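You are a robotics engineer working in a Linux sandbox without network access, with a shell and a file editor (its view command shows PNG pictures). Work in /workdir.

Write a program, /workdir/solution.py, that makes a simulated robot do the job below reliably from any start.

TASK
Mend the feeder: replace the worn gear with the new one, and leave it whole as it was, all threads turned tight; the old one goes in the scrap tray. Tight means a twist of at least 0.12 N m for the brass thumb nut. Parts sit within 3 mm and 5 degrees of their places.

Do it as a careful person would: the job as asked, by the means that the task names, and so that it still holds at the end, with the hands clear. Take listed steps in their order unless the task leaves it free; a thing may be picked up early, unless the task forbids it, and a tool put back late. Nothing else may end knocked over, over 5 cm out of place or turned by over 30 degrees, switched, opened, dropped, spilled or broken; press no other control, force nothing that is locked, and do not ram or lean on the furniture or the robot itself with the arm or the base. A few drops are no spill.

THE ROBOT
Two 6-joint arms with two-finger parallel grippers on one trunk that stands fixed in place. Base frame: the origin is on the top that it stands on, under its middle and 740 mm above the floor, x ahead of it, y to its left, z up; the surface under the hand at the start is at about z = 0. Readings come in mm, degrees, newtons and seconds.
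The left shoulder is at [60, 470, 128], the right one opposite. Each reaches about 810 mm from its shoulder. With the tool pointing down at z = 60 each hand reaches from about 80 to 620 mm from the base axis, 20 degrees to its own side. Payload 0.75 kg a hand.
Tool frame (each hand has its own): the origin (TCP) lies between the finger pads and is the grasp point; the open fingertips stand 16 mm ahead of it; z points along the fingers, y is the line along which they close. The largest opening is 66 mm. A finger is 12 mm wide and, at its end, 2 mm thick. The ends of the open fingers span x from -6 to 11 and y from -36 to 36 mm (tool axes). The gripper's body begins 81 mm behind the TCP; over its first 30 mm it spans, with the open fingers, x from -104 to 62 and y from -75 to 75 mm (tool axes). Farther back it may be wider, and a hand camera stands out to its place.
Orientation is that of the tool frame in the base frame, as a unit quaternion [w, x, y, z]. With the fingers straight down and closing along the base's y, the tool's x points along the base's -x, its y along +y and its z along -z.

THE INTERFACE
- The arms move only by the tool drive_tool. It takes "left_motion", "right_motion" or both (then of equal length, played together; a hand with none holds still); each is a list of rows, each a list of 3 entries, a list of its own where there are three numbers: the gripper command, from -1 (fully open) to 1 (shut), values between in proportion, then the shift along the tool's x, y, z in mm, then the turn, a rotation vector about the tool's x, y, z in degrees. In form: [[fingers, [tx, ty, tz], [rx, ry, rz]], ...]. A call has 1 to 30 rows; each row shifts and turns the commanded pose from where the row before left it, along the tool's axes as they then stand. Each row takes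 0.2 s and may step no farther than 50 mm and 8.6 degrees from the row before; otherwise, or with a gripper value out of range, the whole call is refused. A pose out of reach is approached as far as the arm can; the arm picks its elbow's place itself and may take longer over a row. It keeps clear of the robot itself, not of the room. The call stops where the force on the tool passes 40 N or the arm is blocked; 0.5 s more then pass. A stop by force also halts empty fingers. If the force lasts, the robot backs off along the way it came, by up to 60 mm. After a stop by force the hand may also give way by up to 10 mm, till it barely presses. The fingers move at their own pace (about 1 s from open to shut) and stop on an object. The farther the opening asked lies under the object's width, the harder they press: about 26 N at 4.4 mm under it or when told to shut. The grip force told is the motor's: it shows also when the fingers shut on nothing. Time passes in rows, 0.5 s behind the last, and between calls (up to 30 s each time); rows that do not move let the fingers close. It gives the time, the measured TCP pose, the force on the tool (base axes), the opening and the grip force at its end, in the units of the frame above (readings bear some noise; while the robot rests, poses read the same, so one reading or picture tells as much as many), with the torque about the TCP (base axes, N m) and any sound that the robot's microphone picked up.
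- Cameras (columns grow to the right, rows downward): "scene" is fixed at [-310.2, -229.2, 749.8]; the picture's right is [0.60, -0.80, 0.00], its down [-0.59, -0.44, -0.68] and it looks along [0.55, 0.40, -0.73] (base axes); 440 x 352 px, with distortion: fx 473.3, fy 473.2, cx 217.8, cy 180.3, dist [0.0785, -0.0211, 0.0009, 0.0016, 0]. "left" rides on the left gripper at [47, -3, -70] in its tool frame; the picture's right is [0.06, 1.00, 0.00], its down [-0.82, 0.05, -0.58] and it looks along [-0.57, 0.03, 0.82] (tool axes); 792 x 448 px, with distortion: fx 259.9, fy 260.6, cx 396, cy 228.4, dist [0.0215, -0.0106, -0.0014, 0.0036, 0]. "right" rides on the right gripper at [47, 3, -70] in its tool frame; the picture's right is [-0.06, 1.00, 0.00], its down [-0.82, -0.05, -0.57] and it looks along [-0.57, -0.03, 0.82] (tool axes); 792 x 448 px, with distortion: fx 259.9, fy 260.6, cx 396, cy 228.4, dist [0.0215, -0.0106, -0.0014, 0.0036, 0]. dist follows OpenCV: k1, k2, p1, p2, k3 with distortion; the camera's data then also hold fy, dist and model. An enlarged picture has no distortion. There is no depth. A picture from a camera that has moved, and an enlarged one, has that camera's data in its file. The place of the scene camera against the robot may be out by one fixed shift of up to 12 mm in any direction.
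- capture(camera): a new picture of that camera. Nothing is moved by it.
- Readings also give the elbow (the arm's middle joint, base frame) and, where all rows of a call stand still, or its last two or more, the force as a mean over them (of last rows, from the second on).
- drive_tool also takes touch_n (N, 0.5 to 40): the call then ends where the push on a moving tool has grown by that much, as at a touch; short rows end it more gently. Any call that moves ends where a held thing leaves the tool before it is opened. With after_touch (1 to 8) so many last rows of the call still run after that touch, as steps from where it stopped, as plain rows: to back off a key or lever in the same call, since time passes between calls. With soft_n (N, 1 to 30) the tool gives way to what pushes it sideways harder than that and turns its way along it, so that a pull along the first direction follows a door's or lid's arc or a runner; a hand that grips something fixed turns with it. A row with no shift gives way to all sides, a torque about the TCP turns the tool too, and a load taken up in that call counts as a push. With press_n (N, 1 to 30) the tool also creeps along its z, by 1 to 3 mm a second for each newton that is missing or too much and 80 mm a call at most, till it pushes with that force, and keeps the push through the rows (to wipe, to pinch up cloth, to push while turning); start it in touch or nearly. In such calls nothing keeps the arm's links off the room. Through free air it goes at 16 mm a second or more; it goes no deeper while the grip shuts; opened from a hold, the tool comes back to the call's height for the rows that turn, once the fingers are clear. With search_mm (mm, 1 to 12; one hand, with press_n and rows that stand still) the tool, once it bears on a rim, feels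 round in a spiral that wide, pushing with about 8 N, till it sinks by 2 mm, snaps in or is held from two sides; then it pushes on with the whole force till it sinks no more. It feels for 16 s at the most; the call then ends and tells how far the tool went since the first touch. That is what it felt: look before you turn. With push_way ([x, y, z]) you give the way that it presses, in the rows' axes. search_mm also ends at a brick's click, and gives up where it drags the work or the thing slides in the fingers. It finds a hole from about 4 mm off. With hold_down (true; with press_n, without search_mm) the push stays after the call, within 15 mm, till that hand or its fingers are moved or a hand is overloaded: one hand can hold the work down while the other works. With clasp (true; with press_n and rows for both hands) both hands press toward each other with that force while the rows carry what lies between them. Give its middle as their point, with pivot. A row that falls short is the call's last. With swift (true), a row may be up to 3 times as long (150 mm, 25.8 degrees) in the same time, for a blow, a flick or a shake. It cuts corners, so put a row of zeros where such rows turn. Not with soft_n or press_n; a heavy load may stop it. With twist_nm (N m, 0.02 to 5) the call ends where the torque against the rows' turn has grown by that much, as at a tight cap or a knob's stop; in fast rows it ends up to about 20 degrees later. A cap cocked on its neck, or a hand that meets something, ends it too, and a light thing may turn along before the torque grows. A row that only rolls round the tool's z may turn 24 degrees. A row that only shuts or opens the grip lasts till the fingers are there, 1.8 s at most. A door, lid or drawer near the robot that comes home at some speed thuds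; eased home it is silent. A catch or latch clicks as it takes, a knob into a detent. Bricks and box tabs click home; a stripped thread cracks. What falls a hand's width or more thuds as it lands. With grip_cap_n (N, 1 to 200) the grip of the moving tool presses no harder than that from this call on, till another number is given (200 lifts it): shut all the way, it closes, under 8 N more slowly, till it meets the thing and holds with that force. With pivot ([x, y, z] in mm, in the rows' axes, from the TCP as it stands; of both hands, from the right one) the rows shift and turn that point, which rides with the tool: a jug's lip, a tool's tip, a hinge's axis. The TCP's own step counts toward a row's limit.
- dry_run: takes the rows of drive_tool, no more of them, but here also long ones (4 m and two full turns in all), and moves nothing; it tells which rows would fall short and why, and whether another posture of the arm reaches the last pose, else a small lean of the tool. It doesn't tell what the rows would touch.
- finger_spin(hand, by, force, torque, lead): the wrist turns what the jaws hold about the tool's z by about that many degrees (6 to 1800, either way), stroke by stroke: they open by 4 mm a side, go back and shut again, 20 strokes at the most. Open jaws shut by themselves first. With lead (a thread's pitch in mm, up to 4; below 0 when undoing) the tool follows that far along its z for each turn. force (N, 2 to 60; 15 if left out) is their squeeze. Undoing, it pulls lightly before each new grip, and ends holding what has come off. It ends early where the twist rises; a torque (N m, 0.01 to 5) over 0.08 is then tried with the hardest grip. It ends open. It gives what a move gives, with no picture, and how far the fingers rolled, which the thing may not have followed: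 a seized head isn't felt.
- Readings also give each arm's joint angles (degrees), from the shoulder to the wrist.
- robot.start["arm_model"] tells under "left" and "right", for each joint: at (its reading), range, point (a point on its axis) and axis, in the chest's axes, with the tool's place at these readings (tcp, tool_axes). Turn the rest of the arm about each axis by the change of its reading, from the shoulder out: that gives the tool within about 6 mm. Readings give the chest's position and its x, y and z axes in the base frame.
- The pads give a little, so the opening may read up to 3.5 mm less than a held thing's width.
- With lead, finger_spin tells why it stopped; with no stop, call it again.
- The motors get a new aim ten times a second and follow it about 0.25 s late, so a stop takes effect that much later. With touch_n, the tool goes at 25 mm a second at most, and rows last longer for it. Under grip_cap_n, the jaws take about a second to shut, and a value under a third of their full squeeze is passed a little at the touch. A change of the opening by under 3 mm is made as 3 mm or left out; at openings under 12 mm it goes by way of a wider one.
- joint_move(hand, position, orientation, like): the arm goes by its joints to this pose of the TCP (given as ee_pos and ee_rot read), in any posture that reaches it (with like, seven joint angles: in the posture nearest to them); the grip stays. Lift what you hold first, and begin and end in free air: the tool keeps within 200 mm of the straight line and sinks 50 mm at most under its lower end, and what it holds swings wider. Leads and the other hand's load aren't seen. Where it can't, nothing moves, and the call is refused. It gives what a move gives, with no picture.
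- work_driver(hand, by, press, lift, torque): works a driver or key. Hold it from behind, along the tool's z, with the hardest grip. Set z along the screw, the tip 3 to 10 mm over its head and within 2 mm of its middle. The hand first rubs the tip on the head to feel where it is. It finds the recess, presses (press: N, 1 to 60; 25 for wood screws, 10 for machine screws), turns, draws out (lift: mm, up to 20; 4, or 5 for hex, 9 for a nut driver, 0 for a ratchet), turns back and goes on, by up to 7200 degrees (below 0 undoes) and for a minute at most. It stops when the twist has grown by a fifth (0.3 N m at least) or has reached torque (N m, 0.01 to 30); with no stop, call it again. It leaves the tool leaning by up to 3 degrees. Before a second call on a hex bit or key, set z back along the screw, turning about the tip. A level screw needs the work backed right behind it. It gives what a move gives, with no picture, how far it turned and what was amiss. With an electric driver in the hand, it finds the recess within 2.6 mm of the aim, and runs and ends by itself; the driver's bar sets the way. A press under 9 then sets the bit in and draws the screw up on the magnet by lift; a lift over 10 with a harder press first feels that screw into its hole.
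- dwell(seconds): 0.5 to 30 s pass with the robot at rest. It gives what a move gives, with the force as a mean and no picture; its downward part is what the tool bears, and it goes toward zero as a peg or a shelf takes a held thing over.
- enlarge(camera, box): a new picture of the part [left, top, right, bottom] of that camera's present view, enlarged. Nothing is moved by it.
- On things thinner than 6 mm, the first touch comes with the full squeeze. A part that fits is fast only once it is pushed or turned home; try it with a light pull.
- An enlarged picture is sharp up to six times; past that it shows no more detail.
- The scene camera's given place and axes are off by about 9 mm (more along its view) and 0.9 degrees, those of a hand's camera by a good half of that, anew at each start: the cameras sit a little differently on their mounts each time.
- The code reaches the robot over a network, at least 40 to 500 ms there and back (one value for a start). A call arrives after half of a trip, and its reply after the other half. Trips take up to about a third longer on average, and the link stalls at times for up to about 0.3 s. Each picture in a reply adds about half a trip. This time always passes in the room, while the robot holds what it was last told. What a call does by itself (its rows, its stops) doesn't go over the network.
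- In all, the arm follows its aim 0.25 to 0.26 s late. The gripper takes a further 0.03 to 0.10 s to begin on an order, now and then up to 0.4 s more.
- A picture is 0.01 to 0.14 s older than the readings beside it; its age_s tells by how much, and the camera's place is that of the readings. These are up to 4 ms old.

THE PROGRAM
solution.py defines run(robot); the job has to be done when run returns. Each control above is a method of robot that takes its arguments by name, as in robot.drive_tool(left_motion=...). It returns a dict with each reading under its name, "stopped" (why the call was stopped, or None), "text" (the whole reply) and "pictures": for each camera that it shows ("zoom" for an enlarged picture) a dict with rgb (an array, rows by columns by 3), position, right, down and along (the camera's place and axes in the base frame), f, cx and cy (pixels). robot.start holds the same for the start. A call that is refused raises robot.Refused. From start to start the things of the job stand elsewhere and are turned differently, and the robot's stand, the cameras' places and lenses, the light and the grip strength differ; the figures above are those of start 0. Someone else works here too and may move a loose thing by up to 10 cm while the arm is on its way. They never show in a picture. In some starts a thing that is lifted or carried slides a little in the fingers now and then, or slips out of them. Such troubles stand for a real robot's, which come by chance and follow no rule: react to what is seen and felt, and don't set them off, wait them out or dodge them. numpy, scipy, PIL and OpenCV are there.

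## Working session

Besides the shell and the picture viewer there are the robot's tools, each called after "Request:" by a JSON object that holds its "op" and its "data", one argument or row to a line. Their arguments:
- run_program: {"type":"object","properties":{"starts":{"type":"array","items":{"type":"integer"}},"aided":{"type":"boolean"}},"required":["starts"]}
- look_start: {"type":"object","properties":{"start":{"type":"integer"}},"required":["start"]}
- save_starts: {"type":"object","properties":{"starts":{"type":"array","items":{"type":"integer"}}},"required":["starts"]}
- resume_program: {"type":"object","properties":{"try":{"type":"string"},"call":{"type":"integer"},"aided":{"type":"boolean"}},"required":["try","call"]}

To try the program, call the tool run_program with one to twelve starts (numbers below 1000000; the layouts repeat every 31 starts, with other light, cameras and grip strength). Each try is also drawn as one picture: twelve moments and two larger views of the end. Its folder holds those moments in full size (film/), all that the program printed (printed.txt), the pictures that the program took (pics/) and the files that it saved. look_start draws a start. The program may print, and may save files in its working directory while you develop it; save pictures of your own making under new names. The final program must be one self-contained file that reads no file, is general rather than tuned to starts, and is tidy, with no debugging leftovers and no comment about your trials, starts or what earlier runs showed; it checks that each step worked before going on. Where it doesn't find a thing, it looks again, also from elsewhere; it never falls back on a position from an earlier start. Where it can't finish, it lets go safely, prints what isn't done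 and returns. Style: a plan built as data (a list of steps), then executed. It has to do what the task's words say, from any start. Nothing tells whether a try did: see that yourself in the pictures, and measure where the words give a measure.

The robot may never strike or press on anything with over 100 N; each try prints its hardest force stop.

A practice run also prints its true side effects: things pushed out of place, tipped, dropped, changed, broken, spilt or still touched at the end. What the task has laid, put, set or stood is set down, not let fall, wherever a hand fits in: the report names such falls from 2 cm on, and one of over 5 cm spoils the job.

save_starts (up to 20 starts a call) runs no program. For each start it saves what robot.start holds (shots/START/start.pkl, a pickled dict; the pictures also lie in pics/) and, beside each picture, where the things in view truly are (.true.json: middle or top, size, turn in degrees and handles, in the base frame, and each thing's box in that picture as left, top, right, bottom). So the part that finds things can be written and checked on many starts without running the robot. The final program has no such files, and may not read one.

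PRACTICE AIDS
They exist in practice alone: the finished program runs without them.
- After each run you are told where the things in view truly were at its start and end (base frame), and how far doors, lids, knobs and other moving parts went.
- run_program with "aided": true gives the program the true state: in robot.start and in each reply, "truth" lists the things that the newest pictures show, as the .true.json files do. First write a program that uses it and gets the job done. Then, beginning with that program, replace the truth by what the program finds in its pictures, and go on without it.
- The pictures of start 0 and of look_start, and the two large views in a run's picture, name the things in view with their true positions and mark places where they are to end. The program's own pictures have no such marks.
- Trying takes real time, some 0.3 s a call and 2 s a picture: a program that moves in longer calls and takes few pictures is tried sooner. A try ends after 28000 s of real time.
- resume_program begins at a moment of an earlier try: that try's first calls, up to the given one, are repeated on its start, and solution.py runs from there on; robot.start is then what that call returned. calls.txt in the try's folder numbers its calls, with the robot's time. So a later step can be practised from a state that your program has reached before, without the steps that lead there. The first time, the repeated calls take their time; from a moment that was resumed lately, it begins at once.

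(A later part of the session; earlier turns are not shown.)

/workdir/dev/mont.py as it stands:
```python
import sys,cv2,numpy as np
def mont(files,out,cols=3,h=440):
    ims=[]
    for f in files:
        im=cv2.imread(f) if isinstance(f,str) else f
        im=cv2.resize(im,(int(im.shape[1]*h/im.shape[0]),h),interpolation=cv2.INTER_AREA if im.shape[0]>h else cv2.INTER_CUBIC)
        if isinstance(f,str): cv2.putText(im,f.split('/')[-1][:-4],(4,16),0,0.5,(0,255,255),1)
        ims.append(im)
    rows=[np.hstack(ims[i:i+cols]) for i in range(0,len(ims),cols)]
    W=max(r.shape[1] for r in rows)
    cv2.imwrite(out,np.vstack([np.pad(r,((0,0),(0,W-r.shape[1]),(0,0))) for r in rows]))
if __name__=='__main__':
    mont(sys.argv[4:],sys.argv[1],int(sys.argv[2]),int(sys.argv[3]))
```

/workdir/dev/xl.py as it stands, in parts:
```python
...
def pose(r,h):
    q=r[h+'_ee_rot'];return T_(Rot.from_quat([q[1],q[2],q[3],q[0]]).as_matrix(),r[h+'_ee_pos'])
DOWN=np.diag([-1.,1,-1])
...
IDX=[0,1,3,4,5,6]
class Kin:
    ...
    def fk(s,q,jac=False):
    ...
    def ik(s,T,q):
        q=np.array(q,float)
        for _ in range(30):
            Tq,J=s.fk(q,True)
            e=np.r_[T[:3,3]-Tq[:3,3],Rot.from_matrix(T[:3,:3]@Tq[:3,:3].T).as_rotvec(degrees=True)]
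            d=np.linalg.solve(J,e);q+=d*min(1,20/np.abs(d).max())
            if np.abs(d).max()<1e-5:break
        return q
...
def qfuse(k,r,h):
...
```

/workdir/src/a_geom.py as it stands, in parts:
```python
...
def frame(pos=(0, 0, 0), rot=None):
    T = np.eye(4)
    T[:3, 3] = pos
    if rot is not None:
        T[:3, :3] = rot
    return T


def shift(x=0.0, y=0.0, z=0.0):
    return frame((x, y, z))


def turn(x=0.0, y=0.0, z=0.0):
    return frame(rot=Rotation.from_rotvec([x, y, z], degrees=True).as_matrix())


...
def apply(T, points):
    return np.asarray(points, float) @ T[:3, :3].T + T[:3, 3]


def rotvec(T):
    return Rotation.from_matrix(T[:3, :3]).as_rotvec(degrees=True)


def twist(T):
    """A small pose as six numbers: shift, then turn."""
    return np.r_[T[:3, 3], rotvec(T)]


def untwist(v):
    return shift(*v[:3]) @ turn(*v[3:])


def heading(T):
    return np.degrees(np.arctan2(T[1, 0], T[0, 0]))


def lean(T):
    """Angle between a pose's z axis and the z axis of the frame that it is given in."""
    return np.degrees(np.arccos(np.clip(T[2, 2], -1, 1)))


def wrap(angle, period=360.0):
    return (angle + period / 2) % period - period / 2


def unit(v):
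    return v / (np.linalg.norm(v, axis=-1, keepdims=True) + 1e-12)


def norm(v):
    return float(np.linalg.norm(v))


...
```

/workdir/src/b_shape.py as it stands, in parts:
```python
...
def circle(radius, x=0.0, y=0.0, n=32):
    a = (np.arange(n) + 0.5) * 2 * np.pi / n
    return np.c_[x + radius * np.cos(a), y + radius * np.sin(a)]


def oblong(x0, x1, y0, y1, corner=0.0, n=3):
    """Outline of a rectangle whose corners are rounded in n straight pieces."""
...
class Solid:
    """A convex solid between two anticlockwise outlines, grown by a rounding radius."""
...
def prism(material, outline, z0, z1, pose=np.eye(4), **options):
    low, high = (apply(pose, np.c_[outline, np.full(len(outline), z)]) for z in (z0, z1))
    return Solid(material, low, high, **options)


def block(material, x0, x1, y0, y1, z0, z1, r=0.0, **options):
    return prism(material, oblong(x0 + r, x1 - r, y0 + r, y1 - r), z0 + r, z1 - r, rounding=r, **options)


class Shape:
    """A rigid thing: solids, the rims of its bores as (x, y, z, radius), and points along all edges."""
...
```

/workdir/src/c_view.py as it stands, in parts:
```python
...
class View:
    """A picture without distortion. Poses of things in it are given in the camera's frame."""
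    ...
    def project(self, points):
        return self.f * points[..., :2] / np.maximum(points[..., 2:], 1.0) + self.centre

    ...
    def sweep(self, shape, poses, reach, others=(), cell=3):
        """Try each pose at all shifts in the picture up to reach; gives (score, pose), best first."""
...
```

Request:
{"op": "run_program", "data": {
  "starts": [2],
  "aided": true
}}

```text
start 2: the program ran to its end; ended at 182 s after 108 calls; force stops 0; side effects: none; picture: runs/009_start2/film.png
truly, at the start (base frame, mm): filament feeder middle [161.0, -2.0, 46.0], turned -58.0 degrees; new gear middle [136.0, 284.0, 16.0], turned 71.0 degrees; idler lever middle [162.0, -20.0, 68.0], turned -58.0 degrees; feeder cover middle [161.0, -2.0, 89.0], turned -58.0 degrees; brass thumb nut middle [143.0, 27.0, 93.0], turned -58.0 degrees; brass thumb nut middle [180.0, -32.0, 93.0], turned -58.0 degrees; worn gear middle [161.0, -2.0, 65.0], turned -58.0 degrees; scrap tray top [177.0, -254.0, 4.0], turned -76.0 degrees; feeder leaflet middle [396.0, -93.0, 133.0], turned -84.0 degrees; scrap tray middle [177.0, -254.0, 11.0], turned -76.0 degrees; spares board middle [94.0, 239.0, 8.0], turned -59.0 degrees
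truly, at the end (base frame, mm): filament feeder middle [161.0, -2.0, 46.0], turned -58.0 degrees; new gear middle [136.0, 284.0, 16.0], turned 71.0 degrees; idler lever middle [162.0, -20.0, 68.0], turned -58.0 degrees; feeder cover middle [161.0, -2.0, 89.0], turned -58.0 degrees; brass thumb nut middle [143.0, 27.0, 93.0], turned -58.0 degrees; brass thumb nut middle [180.0, -32.0, 93.0], turned -58.0 degrees; worn gear middle [161.0, -2.0, 65.0], turned -58.0 degrees; scrap tray top [177.0, -254.0, 4.0], turned -76.0 degrees; feeder leaflet middle [396.0, -93.0, 133.0], turned -84.0 degrees; scrap tray middle [177.0, -254.0, 11.0], turned -76.0 degrees; spares board middle [94.0, 239.0, 8.0], turned -59.0 degrees
low [-0.15 -1.13  2.51 -0.5  -1.45 -0.17] [ 1.83  5.84 -3.58] [0.8, -2.0, -1.6]
slow [-0.2  -1.12  2.63 -0.47 -1.39  0.02] [ 1.95  6.28 -4.15] [0.8, -3.8, 0.5]
rest [-0.2  -1.15  2.66 -0.47 -1.43  0.02] [ 1.96  6.25 -4.09] [0.4, -4.7, 0.6]
rest [-0.2  -1.17  2.66 -0.46 -1.46  0.02] [ 1.97  6.18 -3.95] [1.9, -4.7, -0.4]
rest [-0.2  -1.15  2.63 -0.47 -1.36  0.02] [ 1.95  6.36 -3.88] [-1.8, 5.9, -3.1]
ramp
 1 [-0.2  -1.17  2.62 -0.47 -1.35  0.02] [ 1.95  6.37 -3.7 ] [-0.3, 1.3, -0.8]
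 2 [-0.02 -1.16  2.62 -0.45 -1.36  0.21] [ 0.4   5.99 -3.79] [-0.2, 0.4, -2.9]
 3 [-0.04 -1.19  2.63 -0.21 -1.08  0.19] [-0.51  6.8  -3.56] [-0.7, 3.2, -2.7]
 4 [ 0.05 -1.2   2.62 -0.21 -1.08  0.39] [-1.22  6.62 -3.48] [-0.8, 2.3, -2.0]
 5 [ 0.25 -1.19  2.6  -0.16 -1.03  0.59] [-3.03  6.32 -3.44] [-1.1, 4.5, -2.7]
 6 [ 0.37 -1.17  2.56 -0.03 -0.66  0.69] [-4.7   7.08 -3.36] [0.1, 4.1, -3.3]
 7 [ 0.51 -1.15  2.52  0.01 -0.68  0.81] [-5.95  6.57 -3.37] [0.0, -2.4, -0.3]
 8 [ 0.56 -1.16  2.53  0.06 -0.66  0.89] [-6.59  6.54 -3.29] [0.5, 1.7, -0.6]
 9 [ 0.74 -1.19  2.54  0.16 -0.36  1.02] [-8.61  7.21 -3.08] [0.0, 4.7, -3.3]
10 [ 0.85 -1.18  2.51  0.17 -0.37  1.12] [-9.51  6.88 -3.  ] [0.1, -2.2, 0.2]
11 [ 0.9  -1.18  2.52  0.35 -0.19  1.09] [-10.67   7.33  -3.07] [-1.4, 7.0, -2.8]
12 [ 1.01 -1.2   2.52  0.35 -0.17  1.19] [-11.64   7.2   -2.89] [0.1, 1.2, -1.4]
11 [ 1.01 -1.19  2.51  0.35 -0.17  1.19] [-11.65   7.13  -2.89] [-1.6, 6.8, -3.0]
10 [ 1.02 -1.17  2.45  0.34 -0.04  1.2 ] [-11.73   7.32  -2.78] [-1.9, 6.0, -3.2]
 9 [ 0.9  -1.17  2.41  0.45 -0.25  1.03] [-10.92   6.59  -2.53] [0.2, -3.2, 1.0]
 8 [ 0.83 -1.18  2.41  0.47 -0.34  0.94] [-10.38   6.38  -2.43] [-1.1, 3.0, -1.5]
 7 [ 0.73 -1.16  2.41  0.43 -0.37  0.9 ] [-9.35  6.5  -2.6 ] [-1.6, 8.8, -3.4]
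 6 [ 0.68 -1.18  2.41  0.2  -0.52  0.77] [-8.01  6.23 -2.44] [-0.3, -0.2, 0.3]
 5 [ 0.65 -1.17  2.38  0.19 -0.54  0.76] [-7.72  6.14 -2.45] [-1.2, 7.2, -2.1]
 4 [ 0.4  -1.17  2.36  0.18 -0.55  0.59] [-5.64  6.48 -2.37] [-2.2, 7.0, -1.7]
 3 [ 0.33 -1.15  2.25 -0.02 -0.54  0.51] [-4.23  6.36 -1.89] [-2.1, 6.0, -1.6]
 2 [ 0.28 -1.2   2.25 -0.08 -0.56  0.49] [-3.65  6.45 -1.47] [-1.3, 2.9, -0.6]
 1 [ 0.05 -1.17  2.24 -0.12 -0.58  0.28] [-1.53  6.8  -1.66] [-1.5, 5.3, -1.0]
 0 [ 0.05 -1.17  2.23 -0.39 -0.67  0.18] [-0.54  6.64 -1.67] [-1.4, 5.8, -0.9]
-1 [-0.1  -1.17  2.17 -0.39 -0.67  0.16] [ 0.74  6.73 -1.33] [-2.0, 7.6, -2.8]
-2 [-0.26 -1.18  2.16 -0.38 -0.73 -0.02] [ 2.07  6.79 -1.19] [-2.9, 7.2, -1.7]
t 125.01246500015259 181.7
```

```bash
cd /workdir; cat runs/009_start2/printed.txt | head -26; sed -i "s#runs/007_start4/log.pkl','rb'));k#sys.argv[1]+'/log.pkl','rb'));k#" dev/an6.py
```

```text
t 73.86135935783386 89.6
rest [-0.42 -1.48  2.84 -0.4  -1.32 -0.04] [ 3.21  8.21 -2.33] [-0.6, 7.7, -1.8]
rest [-0.41 -1.45  2.77 -0.4  -1.3  -0.04] [ 3.21  8.   -2.31] [-2.5, 6.2, -0.8]
rest [-0.44 -1.47  2.77 -0.4  -1.33 -0.06] [ 3.49  7.95 -2.08] [-1.6, 6.6, -0.8]
rest [-0.44 -1.46  2.76 -0.4  -1.34 -0.06] [ 3.49  7.88 -2.09] [-0.8, 5.9, -0.2]
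rest [-0.44 -1.48  2.77 -0.4  -1.39 -0.06] [ 3.49  7.77 -2.03] [-0.8, 5.2, -1.7]
fast [-0.23 -0.85  1.91 -0.37 -0.92 -0.2 ] [ 2.15  5.29 -2.83] [0.8, -0.5, 0.0]
fast [-0.23 -0.87  2.24 -0.42 -1.26 -0.18] [ 2.33  5.42 -4.27] [0.3, -1.8, -0.5]
fast [-0.24 -0.85  1.89 -0.47 -1.05 -0.03] [ 2.47  5.11 -2.7 ] [-0.3, 1.7, -0.7]
fast [-0.23 -0.63  2.26 -0.46 -1.03 -0.05] [ 2.32  6.33 -6.37] [-1.0, 4.3, -3.9]
fast [-0.26 -0.85  2.13 -0.52 -1.12 -0.2 ] [ 2.97  5.81 -3.92] [0.2, 2.7, -2.9]
fast [-0.32 -0.98  2.18 -0.64 -1.21 -0.2 ] [ 3.84  5.78 -3.09] [0.0, -0.7, 0.5]
fast [-0.38 -0.97  2.41 -0.53 -1.34 -0.42] [ 3.61  6.56 -4.45] [-1.3, 5.2, -2.9]
slow [-0.26 -0.92  2.25 -0.42 -1.24 -0.33] [ 2.5   5.61 -3.92] [0.1, 0.7, -1.7]
slow [-0.37 -0.71  2.   -0.36 -1.23 -0.32] [ 3.29  5.   -4.43] [1.8, -6.0, -0.1]
slow [-0.23 -1.04  2.41 -0.42 -1.26 -0.39] [ 2.2   6.2  -3.83] [1.7, -4.6, 1.0]
slow [-0.2  -0.95  2.36 -0.53 -1.09 -0.16] [ 2.22  6.65 -4.26] [0.0, 1.2, -0.2]
slow [-0.12 -1.07  2.38 -0.39 -1.36 -0.01] [ 1.17  5.62 -3.41] [-1.1, 3.5, -2.8]
slow [-0.15 -1.13  2.51 -0.5  -1.45 -0.17] [ 1.83  5.84 -3.58] [0.8, -2.0, -1.6]
slow [-0.2  -1.12  2.63 -0.47 -1.39  0.02] [ 1.95  6.28 -4.15] [0.8, -3.8, 0.5]
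rest [-0.2  -1.15  2.66 -0.47 -1.43  0.02] [ 1.96  6.25 -4.09] [0.4, -4.7, 0.6]
rest [-0.2  -1.17  2.66 -0.46 -1.46  0.02] [ 1.97  6.18 -3.95] [1.9, -4.7, -0.4]
rest [-0.2  -1.15  2.63 -0.47 -1.36  0.02] [ 1.95  6.36 -3.88] [-1.8, 5.9, -3.1]
ramp
 1 [-0.2  -1.17  2.62 -0.47 -1.35  0.02] [ 1.95  6.37 -3.7 ] [-0.3, 1.3, -0.8]
 2 [-0.02 -1.16  2.62 -0.45 -1.36  0.21] [ 0.4   5.99 -3.79] [-0.2, 0.4, -2.9]
```

```bash
cd /workdir; cat > dev/an8.py <<'E'
import sys;sys.path.insert(0,'/workdir/dev')
from xl import *
log=pickle.load(open(sys.argv[1]+'/log.pkl','rb'));st=log[0]['r'];K={h:Kin(st,h) for h in('left','right')}
n=0
for e in log[1:]:
    if e['kind']!='move':continue
    h=e['h'];k=K[h];q=qfuse(k,e['r'],h);qc=k.ik(e['cmd'],q);n+=1
    if n>int(sys.argv[2]):break
    print(h[0],e['cmd'][:3,3].round(),qc.round(),q-qc,pose(e['r'],h)[:3,3]-e['cmd'][:3,3],e['r']['clock'])
E
python3 dev/an8.py runs/009_start2 34
```

```text
l [343.  82. 300.] [ 54.  31.  31.   0. 118.  54.] [  0.05   7.79 -16.17   0.21   7.99   0.08] [-1.6  0.6  0.8] 1.2
l [250. 330. 300.] [ 36. -22.  98.   0. 104.  36.] [-0.45 -0.21  0.39  0.28 -0.81 -0.41] [ 1.6 -0.1 -1.1] 3.8
r [161.  -2. 300.] [ 78.  41.  11.   0. 128.  78.] [-0.1  -2.38  4.33 -0.42 -2.17 -0.7 ] [ 1.7 -1.7  1.6] 6.7
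r [181.  -2. 140.] [75. 26. 70.  0. 84. 75.] [ 0.13  0.41 -0.3  -0.44  0.29  0.06] [ 0.5  0.2 -2. ] 9.0
r [181.  -2. 140.] [ 75.  26.  70.   0.  84. 125.] [-0.02  0.41  0.85 -0.4  -0.58 -0.44] [ 1.1 -1.8 -7.9] 11.7
r [181.  -2. 140.] [ 76.  26.  70.   0.  84. 175.] [-0.01  0.39  0.88 -0.4  -0.5  -0.28] [ 1.  -2.1 -7.8] 14.4
r [181.  -2. 140.] [75. 26. 70.  0. 84. 25.] [-0.04  0.29  1.05 -0.48 -0.67  0.24] [ 1.5 -2.3 -7.9] 19.6
r [181.  -2. 140.] [ 76.  26.  70.  -0.  84. -25.] [-0.01  0.25  1.08 -0.46 -0.42  0.23] [ 0.9 -3.3 -7.7] 22.5
r [181.  -2. 140.] [ 76.  26.  70.  -0.  84. -75.] [-0.02  0.23  1.06 -0.4  -0.43  0.42] [ 0.8 -3.2 -7.4] 25.2
r [ 161. -102.  140.] [ 75.   6.  99.  -0.  75. -15.] [ 0.13  0.56  0.53 -0.49 -0.1  -0.12] [ 0.2 -2.2 -6.3] 28.1
r [161.  18. 150.] [ 78.  29.  63.  -0.  88. -12.] [-0.23 -0.46  1.4  -0.47 -0.37 -0.23] [ 2.7 -4.7 -3.3] 30.5
r [241. -62. 200.] [ 66.  17.  72.  -0.  91. -24.] [-0.2   0.65  0.42 -0.49 -0.37  0.01] [ 3.3 -0.8 -7.3] 32.8
r [ 161. -152.   60.] [ 72.   4. 119.  -0.  57. -18.] [-0.42  0.36  0.61 -0.5  -0.32 -0.01] [ 2.7 -4.3 -4.7] 35.5
r [ 161. -202.  150.] [ 69. -11. 118.  -0.  74. -21.] [-0.07 -0.    1.52 -0.44 -0.6   0.15] [-0.3 -5.8 -7.5] 37.7
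r [ 161. -152.  150.] [ 72.  -3. 108.   0.  74.  72.] [-0.38 -0.86  1.46 -0.5  -0.46 -0.38] [ 1.9 -6.8 -2.4] 41.0
r [ 161. -152.  150.] [ 72.  -3. 108.   0.  74.  72.] [-0.14 -0.84  1.37 -0.58 -0.49  0.01] [ 1.  -5.9 -2.1] 42.9
r [ 161. -152.  150.] [ 72.  -3. 108.   0.  74.  72.] [-0.17 -0.84  1.33 -0.42 -0.51 -0.03] [ 0.8 -5.5 -1.9] 45.0
r [ 250. -330.  300.] [ 36. -22.  98.   0. 104.  36.] [-0.77  0.    1.32 -0.24 -0.64 -0.61] [ 1.6 -3.7 -6.8] 47.7
l [161.  -2. 300.] [ 78.  38.  17.   0. 125.  78.] [-0.04  0.25 -1.08 -0.39  0.82 -0.5 ] [0.4 5.1 0. ] 50.8
l [181.  -2. 140.] [76. 27. 69.  0. 84. 76.] [ 0.17 -0.67  1.37 -0.38 -0.45  0.17] [-1.1  3.9 -1.4] 53.1
l [181.  -2. 140.] [ 76.  27.  69.   0.  84. 126.] [ 0.   -0.69  1.45 -0.33 -0.7  -0.34] [ 0.2  3.7 -1.7] 55.9
l [181.  -2. 140.] [ 76.  27.  69.   0.  84. 176.] [-0.06 -0.71  1.74 -0.31 -0.99 -0.24] [ 0.6  4.1 -3.1] 58.6
l [181.  -2. 140.] [76. 27. 69.  0. 84. 26.] [-0.13 -0.8   1.9  -0.41 -1.11  0.08] [ 1.4  4.5 -3.1] 63.7
l [181.  -2. 140.] [ 76.  27.  69.  -0.  84. -24.] [-0.13 -0.8   1.92 -0.38 -1.08  0.11] [ 1.3  4.6 -3.2] 66.4
l [181.  -2. 140.] [ 76.  27.  69.  -0.  84. -74.] [-0.14 -0.83  1.93 -0.35 -1.08  0.14] [ 1.3  4.7 -3.1] 69.1
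l [161.  98. 140.] [ 75.   7.  98.  -0.  75. -15.] [-0.18  0.03  0.84 -0.4  -0.71 -0.38] [ 2.   2.2 -4.4] 72.0
l [161. -22. 150.] [ 78.  30.  61.  -0.  89. -12.] [-0.22 -1.18  2.13 -0.38 -1.02 -0.31] [ 2.3  5.2 -0.9] 74.3
l [241.  58. 200.] [ 66.  18.  71.  -0.  91. -24.] [-0.12 -0.01  1.57 -0.35 -1.24 -0.04] [ 1.5  2.  -8.2] 76.6
l [161. 148.  60.] [ 73.   5. 118.  -0.  57. -17.] [-0.73 -0.14  0.7  -0.4  -0.3  -0.62] [ 4.2  4.7 -2.2] 79.3
l [161. 198. 150.] [ 70. -11. 117.  -0.  74. -20.] [-0.13 -0.37  1.49 -0.3  -0.6  -0.11] [-0.3  5.7 -5.7] 81.5
l [161. 148. 150.] [ 73.  -2. 108.   0.  74.  73.] [-0.53 -1.84  2.23 -0.21 -0.81 -0.23] [ 1.   9.5 -0.6] 84.8
l [161. 148. 150.] [ 73.  -2. 108.   0.  74.  73.] [-0.27 -1.63  2.02 -0.4  -0.82  0.08] [ 0.5  8.2 -0.7] 86.6
l [161. 148. 150.] [ 73.  -2. 108.   0.  74.  73.] [-0.27 -1.59  1.97 -0.42 -0.75  0.08] [ 0.5  8.2 -0.6] 89.6
l [161.  -2. 140.] [78. 26. 70.  0. 84. 78.] [-0.42 -1.51  2.88 -0.4  -1.33 -0.05] [ 3.2  8.4 -2.4] 92.0
```

```bash
cd /workdir; cat > src/b_things.py <<'E'


# The feeder's frame: origin on the table under the shaft, x along the cover towards the lever.
# A part's frame: origin at the foot of its bore (the cover: between its bores), axes as when fitted.

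def feeder_solids():
    solids = [block("black", -55, 55, -45, 45, 0, 10, 1.5, foot=False),
              prism("teal", oblong(-43, 43, -29, 29, 6), 52, 58),
              block("teal", -29, 29, -15, 15, 14, 52, weight=0),
              block("teal", -47, 47, -15, 15, 10, 14, weight=0),
              block("teal", 27.5, 33.5, -25, -17, 58, 68, 0.7),
              prism("steel", circle(2.5, n=16), 58, 70),
              prism("steel", circle(2.5, 20, 20, n=16), 58, 76)]
    for side in (1, -1):
        outward = shift(8, 0, 64) @ turn(x=-90 * side)
        solids += [block("teal", 3.5, 12.5, *sorted([12.5 * side, 29 * side]), 58, 68, 0.7),
                   prism("brass", circle(4, n=6), 29, 33, outward, weight=0),
                   prism("white", circle(1.8, n=16), 33, 43, outward),
                   prism("teal", circle(6, 35 * side), 58, 80),
                   prism("steel", circle(2.5, 35 * side, n=16), 80, 92)]
    return solids


def finger_shape(opening):
    """The ends of both fingers in the tool's frame."""
    root = np.array([[16.6, 22.1, -30], [-13, 22.1, -30], [-19.1, 4.5, -30], [16.6, 4.5, -30]])
    tip = np.array([[7.4, 1.8, 16.1], [-2.5, 1.8, 16.1], [-2.5, 0, 16.1], [7.4, 0, 16.1]])
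    root, tip = root + [0, opening / 2, 0], tip + [0, opening / 2, 0]
    return Shape([Solid("finger", root, tip, foot=False),
                  Solid("finger", (root * [1, -1, 1])[::-1], (tip * [1, -1, 1])[::-1], foot=False)], spacing=0.6)


FEEDER = Shape(feeder_solids())
NUT = Shape([prism("brass", circle(12.1), 5, 14, crease=True), prism("brass", circle(7), 0, 5)],
            [(0, 0, 14, 3.3)], spacing=0.7)
COVER = Shape([prism("grey", oblong(-43, 43, -15, 15, 6, 2), 0, 6), block("grey", -13, 13, -7, 7, 4, 18, 1.5)],
              [(35, 0, 6, 3.3), (-35, 0, 6, 3.3)])
LEVER = Shape([prism("orange", oblong(-6, 6, -64, 6, 4), 0.5, 20)], [(0, 0, 20, 3.2)])
GEAR = Shape([prism("brass", circle(8), 0, 14, crease=True)], [(0, 0, 14, 2.9)], spacing=0.5)
E
cat > dev/an9.py <<'E'
from lib import *
from xl import Kin,IDX
from scipy.optimize import least_squares
log=pickle.load(open(sys.argv[1]+'/log.pkl','rb'));st=log[0]['r']
f=[t for t in st['truth'] if t['name']=='filament feeder'][0];F=shift(*f['centre'][:2],0)@turn(z=f['yaw'])
def moved(shape,T):return [Solid(MATERIALS[s.material],apply(T,s.low),apply(T,s.high),s.rounding,s.weight,s.crease,s.foot) for s in shape.solids]
whole=Shape(FEEDER.solids+moved(COVER,shift(z=80))+moved(LEVER,shift(20,20,58))+moved(NUT,shift(35,0,86))+moved(NUT,shift(-35,0,86)))
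for h in('left','right'):
    k=Kin(st,h);P=[e for e in log if e['kind']=='pic' and e['h']==h]
    from xl import pose
    Ms=[inv(pose(e['r'],h))@View(e['pic']).pose for e in P];M=frame(np.mean([m[:3,3] for m in Ms],0),Rotation.from_matrix([m[:3,:3] for m in Ms]).mean().as_matrix())
    print(h,M[:3,3],np.std([m[:3,3] for m in Ms],0))
    for e in P:
        if e['tag'][0]!='g':continue
        v=View(e['pic']);S=finger_shape(e['r'][h+'_grip_width']);T0=inv(M)
        sc,T=v.sweep(S,[shift(z=d)@T0 for d in range(-15,16,3)],120)[0]
        H,sh,C=v.fit(S,T,[4,4,4,.3,.3,.3],prior=T0);print('  fingers',sh,twist(inv(H)@inv(M)))
    hand=[(finger_shape(66),H)];out=[]
    for e in P:
        if e['tag'][0]=='g':continue
        v=View(e['pic']);T=H@inv(v.pose@inv(M))@F
        sc,T1=v.sweep(whole,[T@turn(z=a) for a in(-6,-3,0,3,6)],90,hand)[0]
        T2,sh,C=v.fit(whole,T1,[8,8,8,4,4,4],hand,reaches=(16,12,8,5,3,3))
        out.append((e['tag'],k.ik(v.pose@inv(M),np.array(e['r'][h+'_joint angles'])[IDX]),None,T2,sh))
    use=[o for o in out if o[4]>.7]
    def res(x,oo):
        Mt=untwist(x[6:12])@M;Ft=F@shift(x[12],x[13])@turn(z=x[14])
        return np.array([twist(inv(k.fk(q+x[:6])@shift(z=10))@Ft@inv(T)@inv(Mt)@shift(z=10)) for _,q,_,T,_ in oo])
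    r=least_squares(lambda x:np.r_[(res(x,use)*[1,1,1,3,3,3]).ravel(),x[12:15]*2,x[:6]*.1,x[9:12]],np.zeros(15),loss='soft_l1')
    print('  joint off',r.x[:6],'mount',r.x[6:12],'feeder',r.x[12:])
    for o,e in zip(out,res(r.x,out)):print('  ',o[0][:20].ljust(20),'%.2f'%o[4],e)
E
python3 dev/an9.py runs/009_start2
```

```text
left [ 47.02  -3.25 -69.68] [0.83 0.6  0.14]
  fingers 0.9649402698613355 [-4.    4.62  0.21 -0.77 -0.48  0.24]
  fingers 0.88731823034144 [-4.19  4.65  0.13 -0.52  0.02  0.31]
  joint off [-0.32 -0.56  1.25  1.05 -1.48  0.02] mount [-3.06  4.22 -4.84 -0.86 -0.87 -0.02] feeder [ 0.4  -0.12  0.06]
   v 0                  0.87 [ 0.06  0.26  0.35  0.26 -0.05 -0.12]
   v 50                 0.84 [-0.15 -0.2   0.32 -0.1  -0.   -0.03]
   v 100                0.92 [-0.4   0.06  0.7  -0.14  0.27 -0.04]
   v -50                0.91 [ 0.01 -0.13  0.7   0.22 -0.2  -0.01]
   v -100               0.91 [-0.01 -0.21  0.37  0.13 -0.32 -0.04]
   v -150               0.85 [-0.38 -0.2   0.42  0.14 -0.16 -0.  ]
   w [0, 100, 140]      0.89 [-0.04  0.04 -0.87 -0.2   0.16  0.1 ]
   w [0, -20, 150]      0.91 [ 0.41  0.06  0.08  0.23 -0.57  0.01]
   w [80, 60, 200]      0.94 [ 0.84 -0.11 -0.43 -0.37 -0.11 -0.09]
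   w [0, 150, 60]       0.83 [-1.06  0.19 -0.76 -0.19  0.67  0.12]
   w [0, 200, 150]      0.89 [ 0.63  0.22 -2.62 -0.08  0.43  0.12]
right [ 47.4    2.43 -70.03] [0.56 0.38 0.15]
  fingers 0.96493611633213 [ 1.29  2.58 -3.75  0.2   0.24  0.2 ]
  fingers 0.9679032657157381 [ 1.14  2.58 -3.41  0.29  0.17  0.25]
  joint off [-1.09 -0.49  1.23  3.58 -0.84 -1.18] mount [ 2.25  2.26 -9.76  0.23  0.29 -0.03] feeder [-0.27  0.22 -0.2 ]
   v 0                  0.89 [-0.12 -0.2   0.33 -0.06 -0.18 -0.02]
   v 50                 0.92 [-0.28 -0.19  0.55 -0.06  0.26  0.03]
   v 100                0.89 [ 0.01  0.07  0.04  0.09  0.03 -0.05]
   v -50                0.89 [ 0.16 -0.37  0.17 -0.33 -0.29  0.  ]
   v -100               0.91 [-0.33 -0.03  0.87  0.15 -0.    0.08]
   v -150               0.90 [ 0.02  0.22  0.25  0.17 -0.23 -0.04]
   w [0, 100, 140]      0.87 [ 0.17 -0.16 -1.34 -0.16  0.22 -0.05]
   w [0, -20, 150]      0.89 [ 0.99  0.23 -0.03  0.22 -0.86 -0.  ]
   w [80, 60, 200]      0.92 [ 0.12  0.79  0.39  0.4  -0.01  0.05]
   w [0, 150, 60]       0.81 [-1.38  0.74 -0.56 -0.12  0.54  0.28]
   w [0, 200, 150]      0.91 [ 0.32 -1.44 -2.21 -0.18  0.28 -0.32]
```

```bash
cd /workdir; cat > src/d_arm.py <<'E'


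# ---------------------------------------------------------------- one arm

JOINTS = [0, 1, 3, 4, 5, 6]          # the readings list a seventh joint that does not move
WIDEST = 66.0
FINGERTIP = 16.1


class Trouble(Exception):
    """A step did not work out."""


class Arm:
    """Kinematics and closed-loop motion. Poses are the tool's true ones, as far as the camera has told."""

    def __init__(self, robot, side):
        self.robot, self.side = robot, side
        self.sign = 1 if side == "left" else -1
        model = robot.start["arm_model"][side]
        self.zero, self.limits, self.pivots, self.axes = (
            np.array(model[key], float)[JOINTS] for key in ("at", "range", "point", "axis"))
        self.axes = unit(self.axes)
        self.chest = shift(*robot.start["chest position"])
        tool = Rotation.from_matrix(np.array(model["tool_axes"]).T).as_matrix()
        self.tool = frame(robot.start[side + "_ee_pos"] - self.chest[:3, 3], tool)
        self.shoulder = apply(self.chest, self.pivots[1])
        self.lens = View(robot.start["pictures"][side])
        self.camera = inv(self.chest @ self.tool) @ self.lens.pose       # in the tool's frame
        self.bias = np.zeros(6)                                          # true minus read joint angles
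        self.bias_spread = np.array([1.0, 1.0, 1.5, 2.5, 2.5, 1.5])
        self.play = np.array([0.1, 0.6, 0.4, 0.15, 0.15, 0.15])          # half width of the friction's dead band
        self.slack = np.zeros(6)                                         # where the aim lies in that band
        self.asked, self.held = WIDEST, None
        self.read(robot.start)
        self.aim = self.joints.copy()

    def forward(self, joints):
        """The tool's pose at these joint angles, and its motion (mm, degrees) per degree of each."""
        T, axes, pivots = self.chest, [], []
        turns = Rotation.from_rotvec(self.axes * (joints - self.zero)[:, None], degrees=True).as_matrix()
        for axis, pivot, R in zip(self.axes, self.pivots, turns):
            axes.append(T[:3, :3] @ axis)
            pivots.append(apply(T, pivot))
            T = T @ frame(pivot - R @ pivot, R)
        T, axes = T @ self.tool, np.array(axes)
        return T, np.vstack([np.radians(np.cross(axes, T[:3, 3] - pivots)).T, axes.T])

    @staticmethod
    def gap(goal, pose):
        return np.r_[goal[:3, 3] - pose[:3, 3], rotvec(goal @ inv(pose))]

    def inverse(self, goal, joints):
        """Joint angles near the given ones that reach the goal, or None."""
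        for _ in range(40):
            pose, jacobian = self.forward(joints)
            step = np.linalg.lstsq(jacobian, self.gap(goal, pose), rcond=None)[0]
            joints = joints + step * min(1, 20 / (np.abs(step).max() + 1e-9))
            if np.abs(step).max() < 1e-3:
                return joints
        return None

    def read(self, reply):
        w, x, y, z = reply[self.side + "_ee_rot"]
        told = frame(reply[self.side + "_ee_pos"], Rotation.from_quat([x, y, z, w]).as_matrix())
        joints = np.array(reply[self.side + "_joint angles"])[JOINTS]
        pose, jacobian = self.forward(joints)
        trust = np.array([20, 20, 20, 20, 20, 20.0])
        self.joints = joints + np.linalg.lstsq(np.vstack([jacobian * trust[:, None], 20 * np.eye(6)]),
                                               np.r_[self.gap(told, pose) * trust, np.zeros(6)], rcond=None)[0]
        self.opening = reply[self.side + "_grip_width"]
        self.reply = reply

    @property
    def pose(self):
        return self.forward(self.joints + self.bias)[0]

    @property
    def eye(self):
        return self.pose @ self.camera

    def call(self, control, **arguments):
        """Use a control that moves the arm by itself, and go on from where that leaves it."""
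        reply = getattr(self.robot, control)(**arguments)
        self.read(reply)
        self.aim, self.slack = self.joints.copy(), np.zeros(6)
        return reply

    def rows(self, aims):
        poses = [self.forward(aim)[0] for aim in [self.aim, *aims]]
        steps = [twist(inv(a) @ b).round(4) for a, b in zip(poses, poses[1:])]
        return [[1 - 2 * self.asked / WIDEST, s[:3].tolist(), s[3:].tolist()] for s in steps]

    def drive(self, aims, **options):
        """Play joint aims, one a row. Returns why the robot stopped early, if it did."""
        for first in range(0, len(aims), 30):
            batch, joints = aims[first:first + 30], self.joints
            reply = self.robot.drive_tool(**{self.side + "_motion": self.rows(batch)}, **options)
            self.read(reply)
            if reply["stopped"]:
                self.aim, self.slack = self.joints.copy(), np.zeros(6)
                return reply["stopped"]
            self.slack = np.clip(self.slack + (batch[-1] - self.aim) - (self.joints - joints), -self.play, self.play)
            self.aim = batch[-1]
        return None

    def follow(self, path, **options):
        """Drive along read joint angles; each aim leads its joint by the friction's dead band."""
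        aims, slack, previous = [], self.slack, self.joints
        for joints in path:
            change = joints - previous
            slack = slack + (np.sign(change) * self.play - slack) * (np.abs(change) / 0.12).clip(0, 1)
            aims.append(joints + (self.aim - self.joints) + (slack - self.slack))
            previous = joints
        return self.drive(aims, **options)

    def line(self, goal, speed, start=None):
        """Read joint angles along the straight way to the goal, at up to speed mm a row."""
        joints = (self.joints if start is None else start) + self.bias
        begin = self.forward(joints)[0]
        way, spin = goal[:3, 3] - begin[:3, 3], rotvec(inv(begin) @ goal)
        final = self.inverse(goal, joints)
        if final is None:
            raise Trouble("a place is out of reach")
        roll = final[5] - wrap(final[5])
        if abs(roll) > 1:
            spin = spin - 360 * unit(spin)
        count = int(np.ceil(max(norm(way) / speed, norm(spin) / 7, 1)))
        path = []
        for k in np.arange(1, count + 1) / count:
            joints = self.inverse(shift(*(k * way)) @ begin @ turn(*(k * spin)), joints)
            if joints is None:
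                raise Trouble("a place is out of reach")
            path.append(joints - self.bias)
        return path

    def move(self, *goals, speed=30.0, **options):
        path = []
        for goal in goals:
            path += self.line(goal, speed, path[-1] if path else None)
        return self.follow(path, **options)

    def settle(self, goal, point=(0, 0, 10), across=0.4, along=1.0, tilt=0.8, tries=8):
        """Nudge the tool until its point is at the goal's; small errors are left to the light joints."""
        for attempt in range(tries + 1):
            pose, jacobian = self.forward(self.joints + self.bias)
            miss = self.gap(goal @ shift(*point), pose @ shift(*point))
            print("    settle", miss)
            good = norm(miss[:2]) < across and abs(miss[2]) < along and norm(miss[3:]) < tilt
            if good or attempt == tries:
                return good
            jacobian[:3] += np.radians(np.cross(jacobian[3:].T, pose[:3, :3] @ point)).T
            care = np.array([4 / across, 4 / across, 1.5 / along, 1 / tilt, 1 / tilt, 2 / tilt])
            effort = np.diag([0.5, 4, 2, 1, 0.5, 0.5])
            for frozen in ([1, 2], [1], []):
                free = [j for j in range(6) if j not in frozen]
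                step = np.zeros(6)
                step[free] = np.linalg.lstsq(np.vstack([jacobian * care[:, None], 0.3 * effort])[:, free],
                                             np.r_[miss * care, np.zeros(6)], rcond=None)[0]
                left = miss - jacobian @ step
                if abs(left[2]) < 0.8 * along and norm(left[3:]) < 0.7 * tilt:
                    break
            self.follow([self.joints + step] * 2)

    def grip(self, opening, **options):
        """Open or shut the fingers and wait until they stand still."""
        self.asked = opening
        self.drive([self.aim] * 2, **options)
        for _ in range(3):
            before = self.opening
            if abs(before - opening) < 1:
                break
            self.drive([self.aim])
            if abs(self.opening - before) < 0.3:
                break

    def measure_play(self):
        """Rock the joints to and fro in free air to find their dead bands."""
        middle, swing, lags = self.aim.copy(), np.array([1.0, 2.0, -2.0, 1.5, 1.5, 1.5]), []
        for way in (1, -1, 1, -1):
            self.drive([self.aim + (middle + way * swing - self.aim) * k / 3 for k in (1, 2, 3, 3)])
            lags.append(way * np.sign(swing) * (self.aim - self.joints))
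        self.play = np.clip(0.9 * np.mean(lags, 0), 0.03, [0.3, 1.2, 1.0, 0.4, 0.4, 0.4])
        self.slack = -np.sign(swing) * self.play
        print("play", self.play, np.array(lags).T.round(2).tolist())
E
cat > src/e_see.py <<'E'


# ---------------------------------------------------------------- the things and how the hands see them

class Thing:
    """place is "feeder", "table", "hand" or "tray"; pose is in the base frame, or the tool's while held."""

    def __init__(self, name, shape, seat=None):
        self.name, self.shape, self.seat = name, shape, seat
        self.place, self.pose = "table", None


def joined(shape_poses):
    solids = [Solid(MATERIALS[s.material], apply(T, s.low), apply(T, s.high), s.rounding, s.weight, s.crease, s.foot)
              for shape, T in shape_poses for s in shape.solids]
    return Shape(solids, spacing=1.5)


def level(pose, z):
    return shift(pose[0, 3], pose[1, 3], z) @ turn(z=heading(pose))


def zoom_on(arm, points, margin):
    """An enlarged picture that shows these points of the camera's frame."""
    lens = arm.lens
    pixels = lens.project(points)
    low, high = np.clip(pixels.min(0) - margin, 0, lens.size), np.clip(pixels.max(0) + margin, 0, lens.size)
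    half = lens.size / 2 * np.clip(((high - low) / lens.size).max(), 1 / 6, 0.98)
    middle = np.clip((low + high) / 2, half, lens.size - half)
    box = np.r_[middle - half, middle + half].round().astype(int).tolist()
    return View(arm.robot.enlarge(camera=arm.side, box=box)["pictures"]["zoom"])


def in_hand(arm):
    """The fingers and what they hold, as (shape, pose) in the camera's frame."""
    tool = inv(arm.camera)
    return [(finger_shape(arm.opening), tool)] + ([(arm.held.shape, tool @ arm.held.pose)] if arm.held else [])


def calibrate_camera(arm):
    """Find where the camera sits on the hand from the outline of the open fingers."""
    fingers, given = finger_shape(arm.opening), inv(arm.camera)
    view = zoom_on(arm, apply(given, [[0, -45, 16], [0, 45, 16], [0, 0, -20]]), 35)
    guess = view.sweep(fingers, [shift(z=d) @ given for d in range(-18, 19, 3)], 120)[0][1]
    tool, share, _ = view.fit(fingers, guess, [5, 5, 5, 0.3, 0.3, 0.3], prior=given)
    print("calib", share, twist(inv(tool) @ given))
    if share > 0.6:
        arm.camera = inv(tool)
    return share > 0.6


def learn_bias(arm, seen, covariance, z):
    """A thing that stands level at height z tells how the joints' readings are off."""
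    pose = arm.eye @ seen
    tool, jacobian = arm.forward(arm.joints + arm.bias)
    jacobian[:3] += np.radians(np.cross(jacobian[3:].T, pose[:3, 3] - tool[:3, 3])).T
    miss, rows = Arm.gap(level(pose, z), pose)[2:5], jacobian[2:5]
    axes = np.kron(np.eye(2), pose[:3, :3])
    noise = (axes @ covariance @ axes.T)[2:5, 2:5]
    spread = np.diag(arm.bias_spread ** 2)
    arm.bias = arm.bias + spread @ rows.T @ np.linalg.solve(rows @ spread @ rows.T + noise, miss)
    arm.bias_spread = np.array([0.3, 0.3, 0.4, 0.5, 0.5, 0.3])
E
cat > dev/build.py <<'E'
import glob,sys
parts=sorted(glob.glob('/workdir/src/*.py'))
s=''.join(open(f).read() for f in parts)
for extra in sys.argv[1:]:s+='\n\n'+open(extra).read()
open('/workdir/solution.py','w').write(s)
E
sed -i 's/\[a-c\]_/[a-z]_/' dev/lib.py
cat > dev/x1.py <<'E'
import pickle,time
np.set_printoptions(precision=2,suppress=True,linewidth=200)
LOG=[]
def keep(arm,v,tag,**k):
    LOG.append(dict(tag=tag,h=arm.side,rgb=cv2.imencode('.png',v.rgb)[1],f=v.f,c=v.centre,cam=arm.camera,pose=arm.pose,w=arm.opening,**k))
class X:
    def __init__(s,robot):
        s.robot=robot;s.L=Arm(robot,'left');s.R=Arm(robot,'right')
        f=[t for t in robot.start['truth'] if t['name']=='filament feeder'][0];s.F=shift(*f['centre'][:2],0)@turn(z=f['yaw'])
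        s.parts={'n1':(NUT,shift(35,0,86)),'n2':(NUT,shift(-35,0,86)),'c':(COVER,shift(z=80)),'l':(LEVER,shift(20,20,58)),'g':(GEAR,shift(z=58))}
    def look(s,a,coarse=False,tag='f'):
        T=inv(a.eye)@s.F;whole=joined([(FEEDER,np.eye(4))]+list(s.parts.values()))
        v=zoom_on(a,apply(T,whole.corners),25 if coarse else 8);hand=in_hand(a)
        T1=T
        if coarse:T1=v.sweep(whole,[T@turn(z=y) for y in(-6,-3,0,3,6)],80,hand)[0][1]
        T2,sh,C=v.fit(whole,T1,[6,6,6,3,3,3],hand,reaches=(16,12,8,5,3,3))
        learn_bias(a,T2,C,0);F=a.eye@T2
        print('look',tag,'%.2f'%sh,twist(inv(T)@T2),'bias',a.bias,'res',F[2,3].round(2),lean(F).round(2));s.F=level(F,0)
        keep(a,v,tag,T=T2,parts=list(s.parts));return v,T2
def tr(r,*names):
    return [(t['name'],t['centre'],t['yaw'],t['tilt']) for t in r['truth'] if t['name'] in names and 'centre' in t]
def run(robot):
  try:
    x=X(robot);a=x.L;b=x.R
    b.move(shift(250,-300,300)@DOWN)
    top=lambda p,z,yaw=0:shift(p[0],p[1],z)@turn(z=yaw)@DOWN
    a.move(top(x.F[:3,3],280),top(x.F[:3,3],170))
    calibrate_camera(a);a.measure_play()
    x.look(a,True)
    a.grip(38)
    n=lambda:apply(x.F,[35,0,0])
    a.move(top(n(),130));x.look(a)
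    a.settle(top(n(),122));x.look(a)
    a.move(top(n(),106),speed=5);a.settle(top(n(),106));x.look(a)
    a.grip(0);print('w',a.opening,a.reply['left_grip_force']);x.look(a)
    del x.parts['n1']
    t=time.time()
    for i in range(4):
        r=a.call('finger_spin',hand='left',by=-360 if i==0 else -1080,force=20,lead=-1)
        print(r['text'][r['text'].find('fingers rolled'):],r['clock'],time.time()-t,a.opening,a.joints,a.pose[:3,3]-n(),r['left_force'],r['left_wrist_torque'])
        a.asked=a.opening if r['left_grip_force']<3 else 0
        x.look(a);print(tr(robot.capture(camera='left'),'brass thumb nut','filament feeder'))
        if a.asked==0:break
  finally:
    pickle.dump(LOG,open('log.pkl','wb'))
E
python3 dev/build.py dev/x1.py
```

```text
(no output)
```

Request:
{"op": "run_program", "data": {
  "starts": [2],
  "aided": true
}}

```text
start 2: the program ran to its end; ended at 73 s after 36 calls; force stops 2, the hardest at 55 N; side effects: feeder nut1 is still touched; picture: runs/010_start2/film.png
truly, at the start (base frame, mm): filament feeder middle [161.0, -2.0, 46.0], turned -58.0 degrees; new gear middle [136.0, 284.0, 16.0], turned 71.0 degrees; idler lever middle [162.0, -20.0, 68.0], turned -58.0 degrees; feeder cover middle [161.0, -2.0, 89.0], turned -58.0 degrees; brass thumb nut middle [143.0, 27.0, 93.0], turned -58.0 degrees; brass thumb nut middle [180.0, -32.0, 93.0], turned -58.0 degrees; worn gear middle [161.0, -2.0, 65.0], turned -58.0 degrees; scrap tray top [177.0, -254.0, 4.0], turned -76.0 degrees; feeder leaflet middle [396.0, -93.0, 133.0], turned -84.0 degrees; scrap tray middle [177.0, -254.0, 11.0], turned -76.0 degrees; spares board middle [94.0, 239.0, 8.0], turned -59.0 degrees
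truly, at the end (base frame, mm): filament feeder middle [162.0, -2.0, 46.0], turned -57.0 degrees; new gear middle [136.0, 284.0, 16.0], turned 71.0 degrees; idler lever middle [163.0, -19.0, 68.0], turned -58.0 degrees; feeder cover middle [162.0, -2.0, 89.0], turned -57.0 degrees; brass thumb nut middle [143.0, 28.0, 93.0], turned -57.0 degrees; brass thumb nut middle [181.0, -31.0, 93.0], turned 12.0 degrees; scrap tray top [177.0, -254.0, 4.0], turned -76.0 degrees; feeder leaflet middle [396.0, -93.0, 133.0], turned -84.0 degrees; scrap tray middle [177.0, -254.0, 11.0], turned -76.0 degrees; spares board middle [94.0, 239.0, 8.0], turned -59.0 degrees
calib 0.9397189766283797 [-4.89  5.26 -0.09 -0.66 -0.23  0.26]
play [0.16 0.7  0.55 0.15 0.34 0.08] [[0.01, 0.38, 0.04, 0.27], [0.69, 0.85, 0.71, 0.87], [1.12, 0.17, 1.05, 0.1], [0.6, -0.34, 0.61, -0.21], [0.6, 0.28, 0.48, 0.15], [-0.15, 0.35, -0.03, 0.19]]
look f 0.92 [-1.17  4.99 -2.59  0.96  0.72 -0.67] bias [ 0.   -0.13 -0.27  0.67 -0.6   0.01] res 0.08 0.0
look f 0.85 [-0.54  1.   -0.33 -0.14 -0.06  0.03] bias [ 0.   -0.17 -0.27  0.56 -0.46  0.01] res -0.0 0.0
    settle [-0.72  1.63 -9.95 -0.16  0.1   0.07]
    settle [-0.62  1.15  1.17 -0.36  0.02  0.05]
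    settle [ 0.52  0.12  1.07 -0.59 -0.23  0.06]
    settle [ 0.52  0.02  0.98 -0.58 -0.23 -0.16]
    settle [-0.73  0.35  0.77 -0.46  0.05 -0.17]
    settle [-0.11 -0.12 -1.04 -0.15 -0.02 -0.17]
    settle [ 0.19 -0.72  1.37 -0.23 -0.07 -0.17]
    settle [ 0.19  0.02 -0.85 -0.   -0.03  0.26]
look f 0.84 [ 0.87 -0.33 -0.22  0.01 -0.07  0.01] bias [ 0.   -0.19 -0.27  0.59 -0.39  0.01] res -0.0 0.0
    settle [ 0.33 -0.26 -8.05  0.33  0.01  0.26]
    settle [ 0.18 -0.14 -8.28  1.01  0.24  0.05]
    settle [ 0.14 -0.05 -8.4   1.48  0.4   0.06]
    settle [ 0.14 -0.05 -8.3   1.48  0.4   0.06]
    settle [ 0.36 -0.27 -8.49  1.42  0.3   0.04]
    settle [ 0.16  0.23 -8.5   1.41  0.3   0.15]
    settle [ 0.04  0.43 -8.39  1.4   0.39  0.06]
    settle [ 0.04  0.44 -8.29  1.37  0.4   0.12]
    settle [-0.25  0.53 -8.29  1.4   0.42  0.11]
look f 0.82 [ 0.09  0.34  0.09 -0.01  0.01 -0.04] bias [ 0.   -0.18 -0.26  0.58 -0.41  0.01] res 0.0 0.0
w 23.1 33.1
look f 0.78 [ 0.14  0.53  0.06 -0.08 -0.57  0.77] bias [ 0.   -0.2  -0.16  0.66  0.05  0.01] res 0.01 0.02
fingers rolled: -63.0
strokes: 4
stopped: the arm has no room for the strokes 72.5 34.60673451423645 23.3 [ 76.39  33.91  64.42  -0.2   81.07 145.96] [ -0.96  -1.67 103.5 ] [2.5, -1.5, -0.4] [-0.15, -0.09, -0.05]
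look f 0.70 [-1.06  0.25 -0.8   0.23  0.39  0.19] bias [ 0.   -0.24 -0.27  0.76 -0.2   0.01] res 0.02 0.02
[('filament feeder', [162.0, -2.0, 46.0], -57.0, 0), ('brass thumb nut', [143.0, 28.0, 93.0], -57.0, 0), ('brass thumb nut', [181.0, -31.0, 93.0], 12.0, 0)]
```

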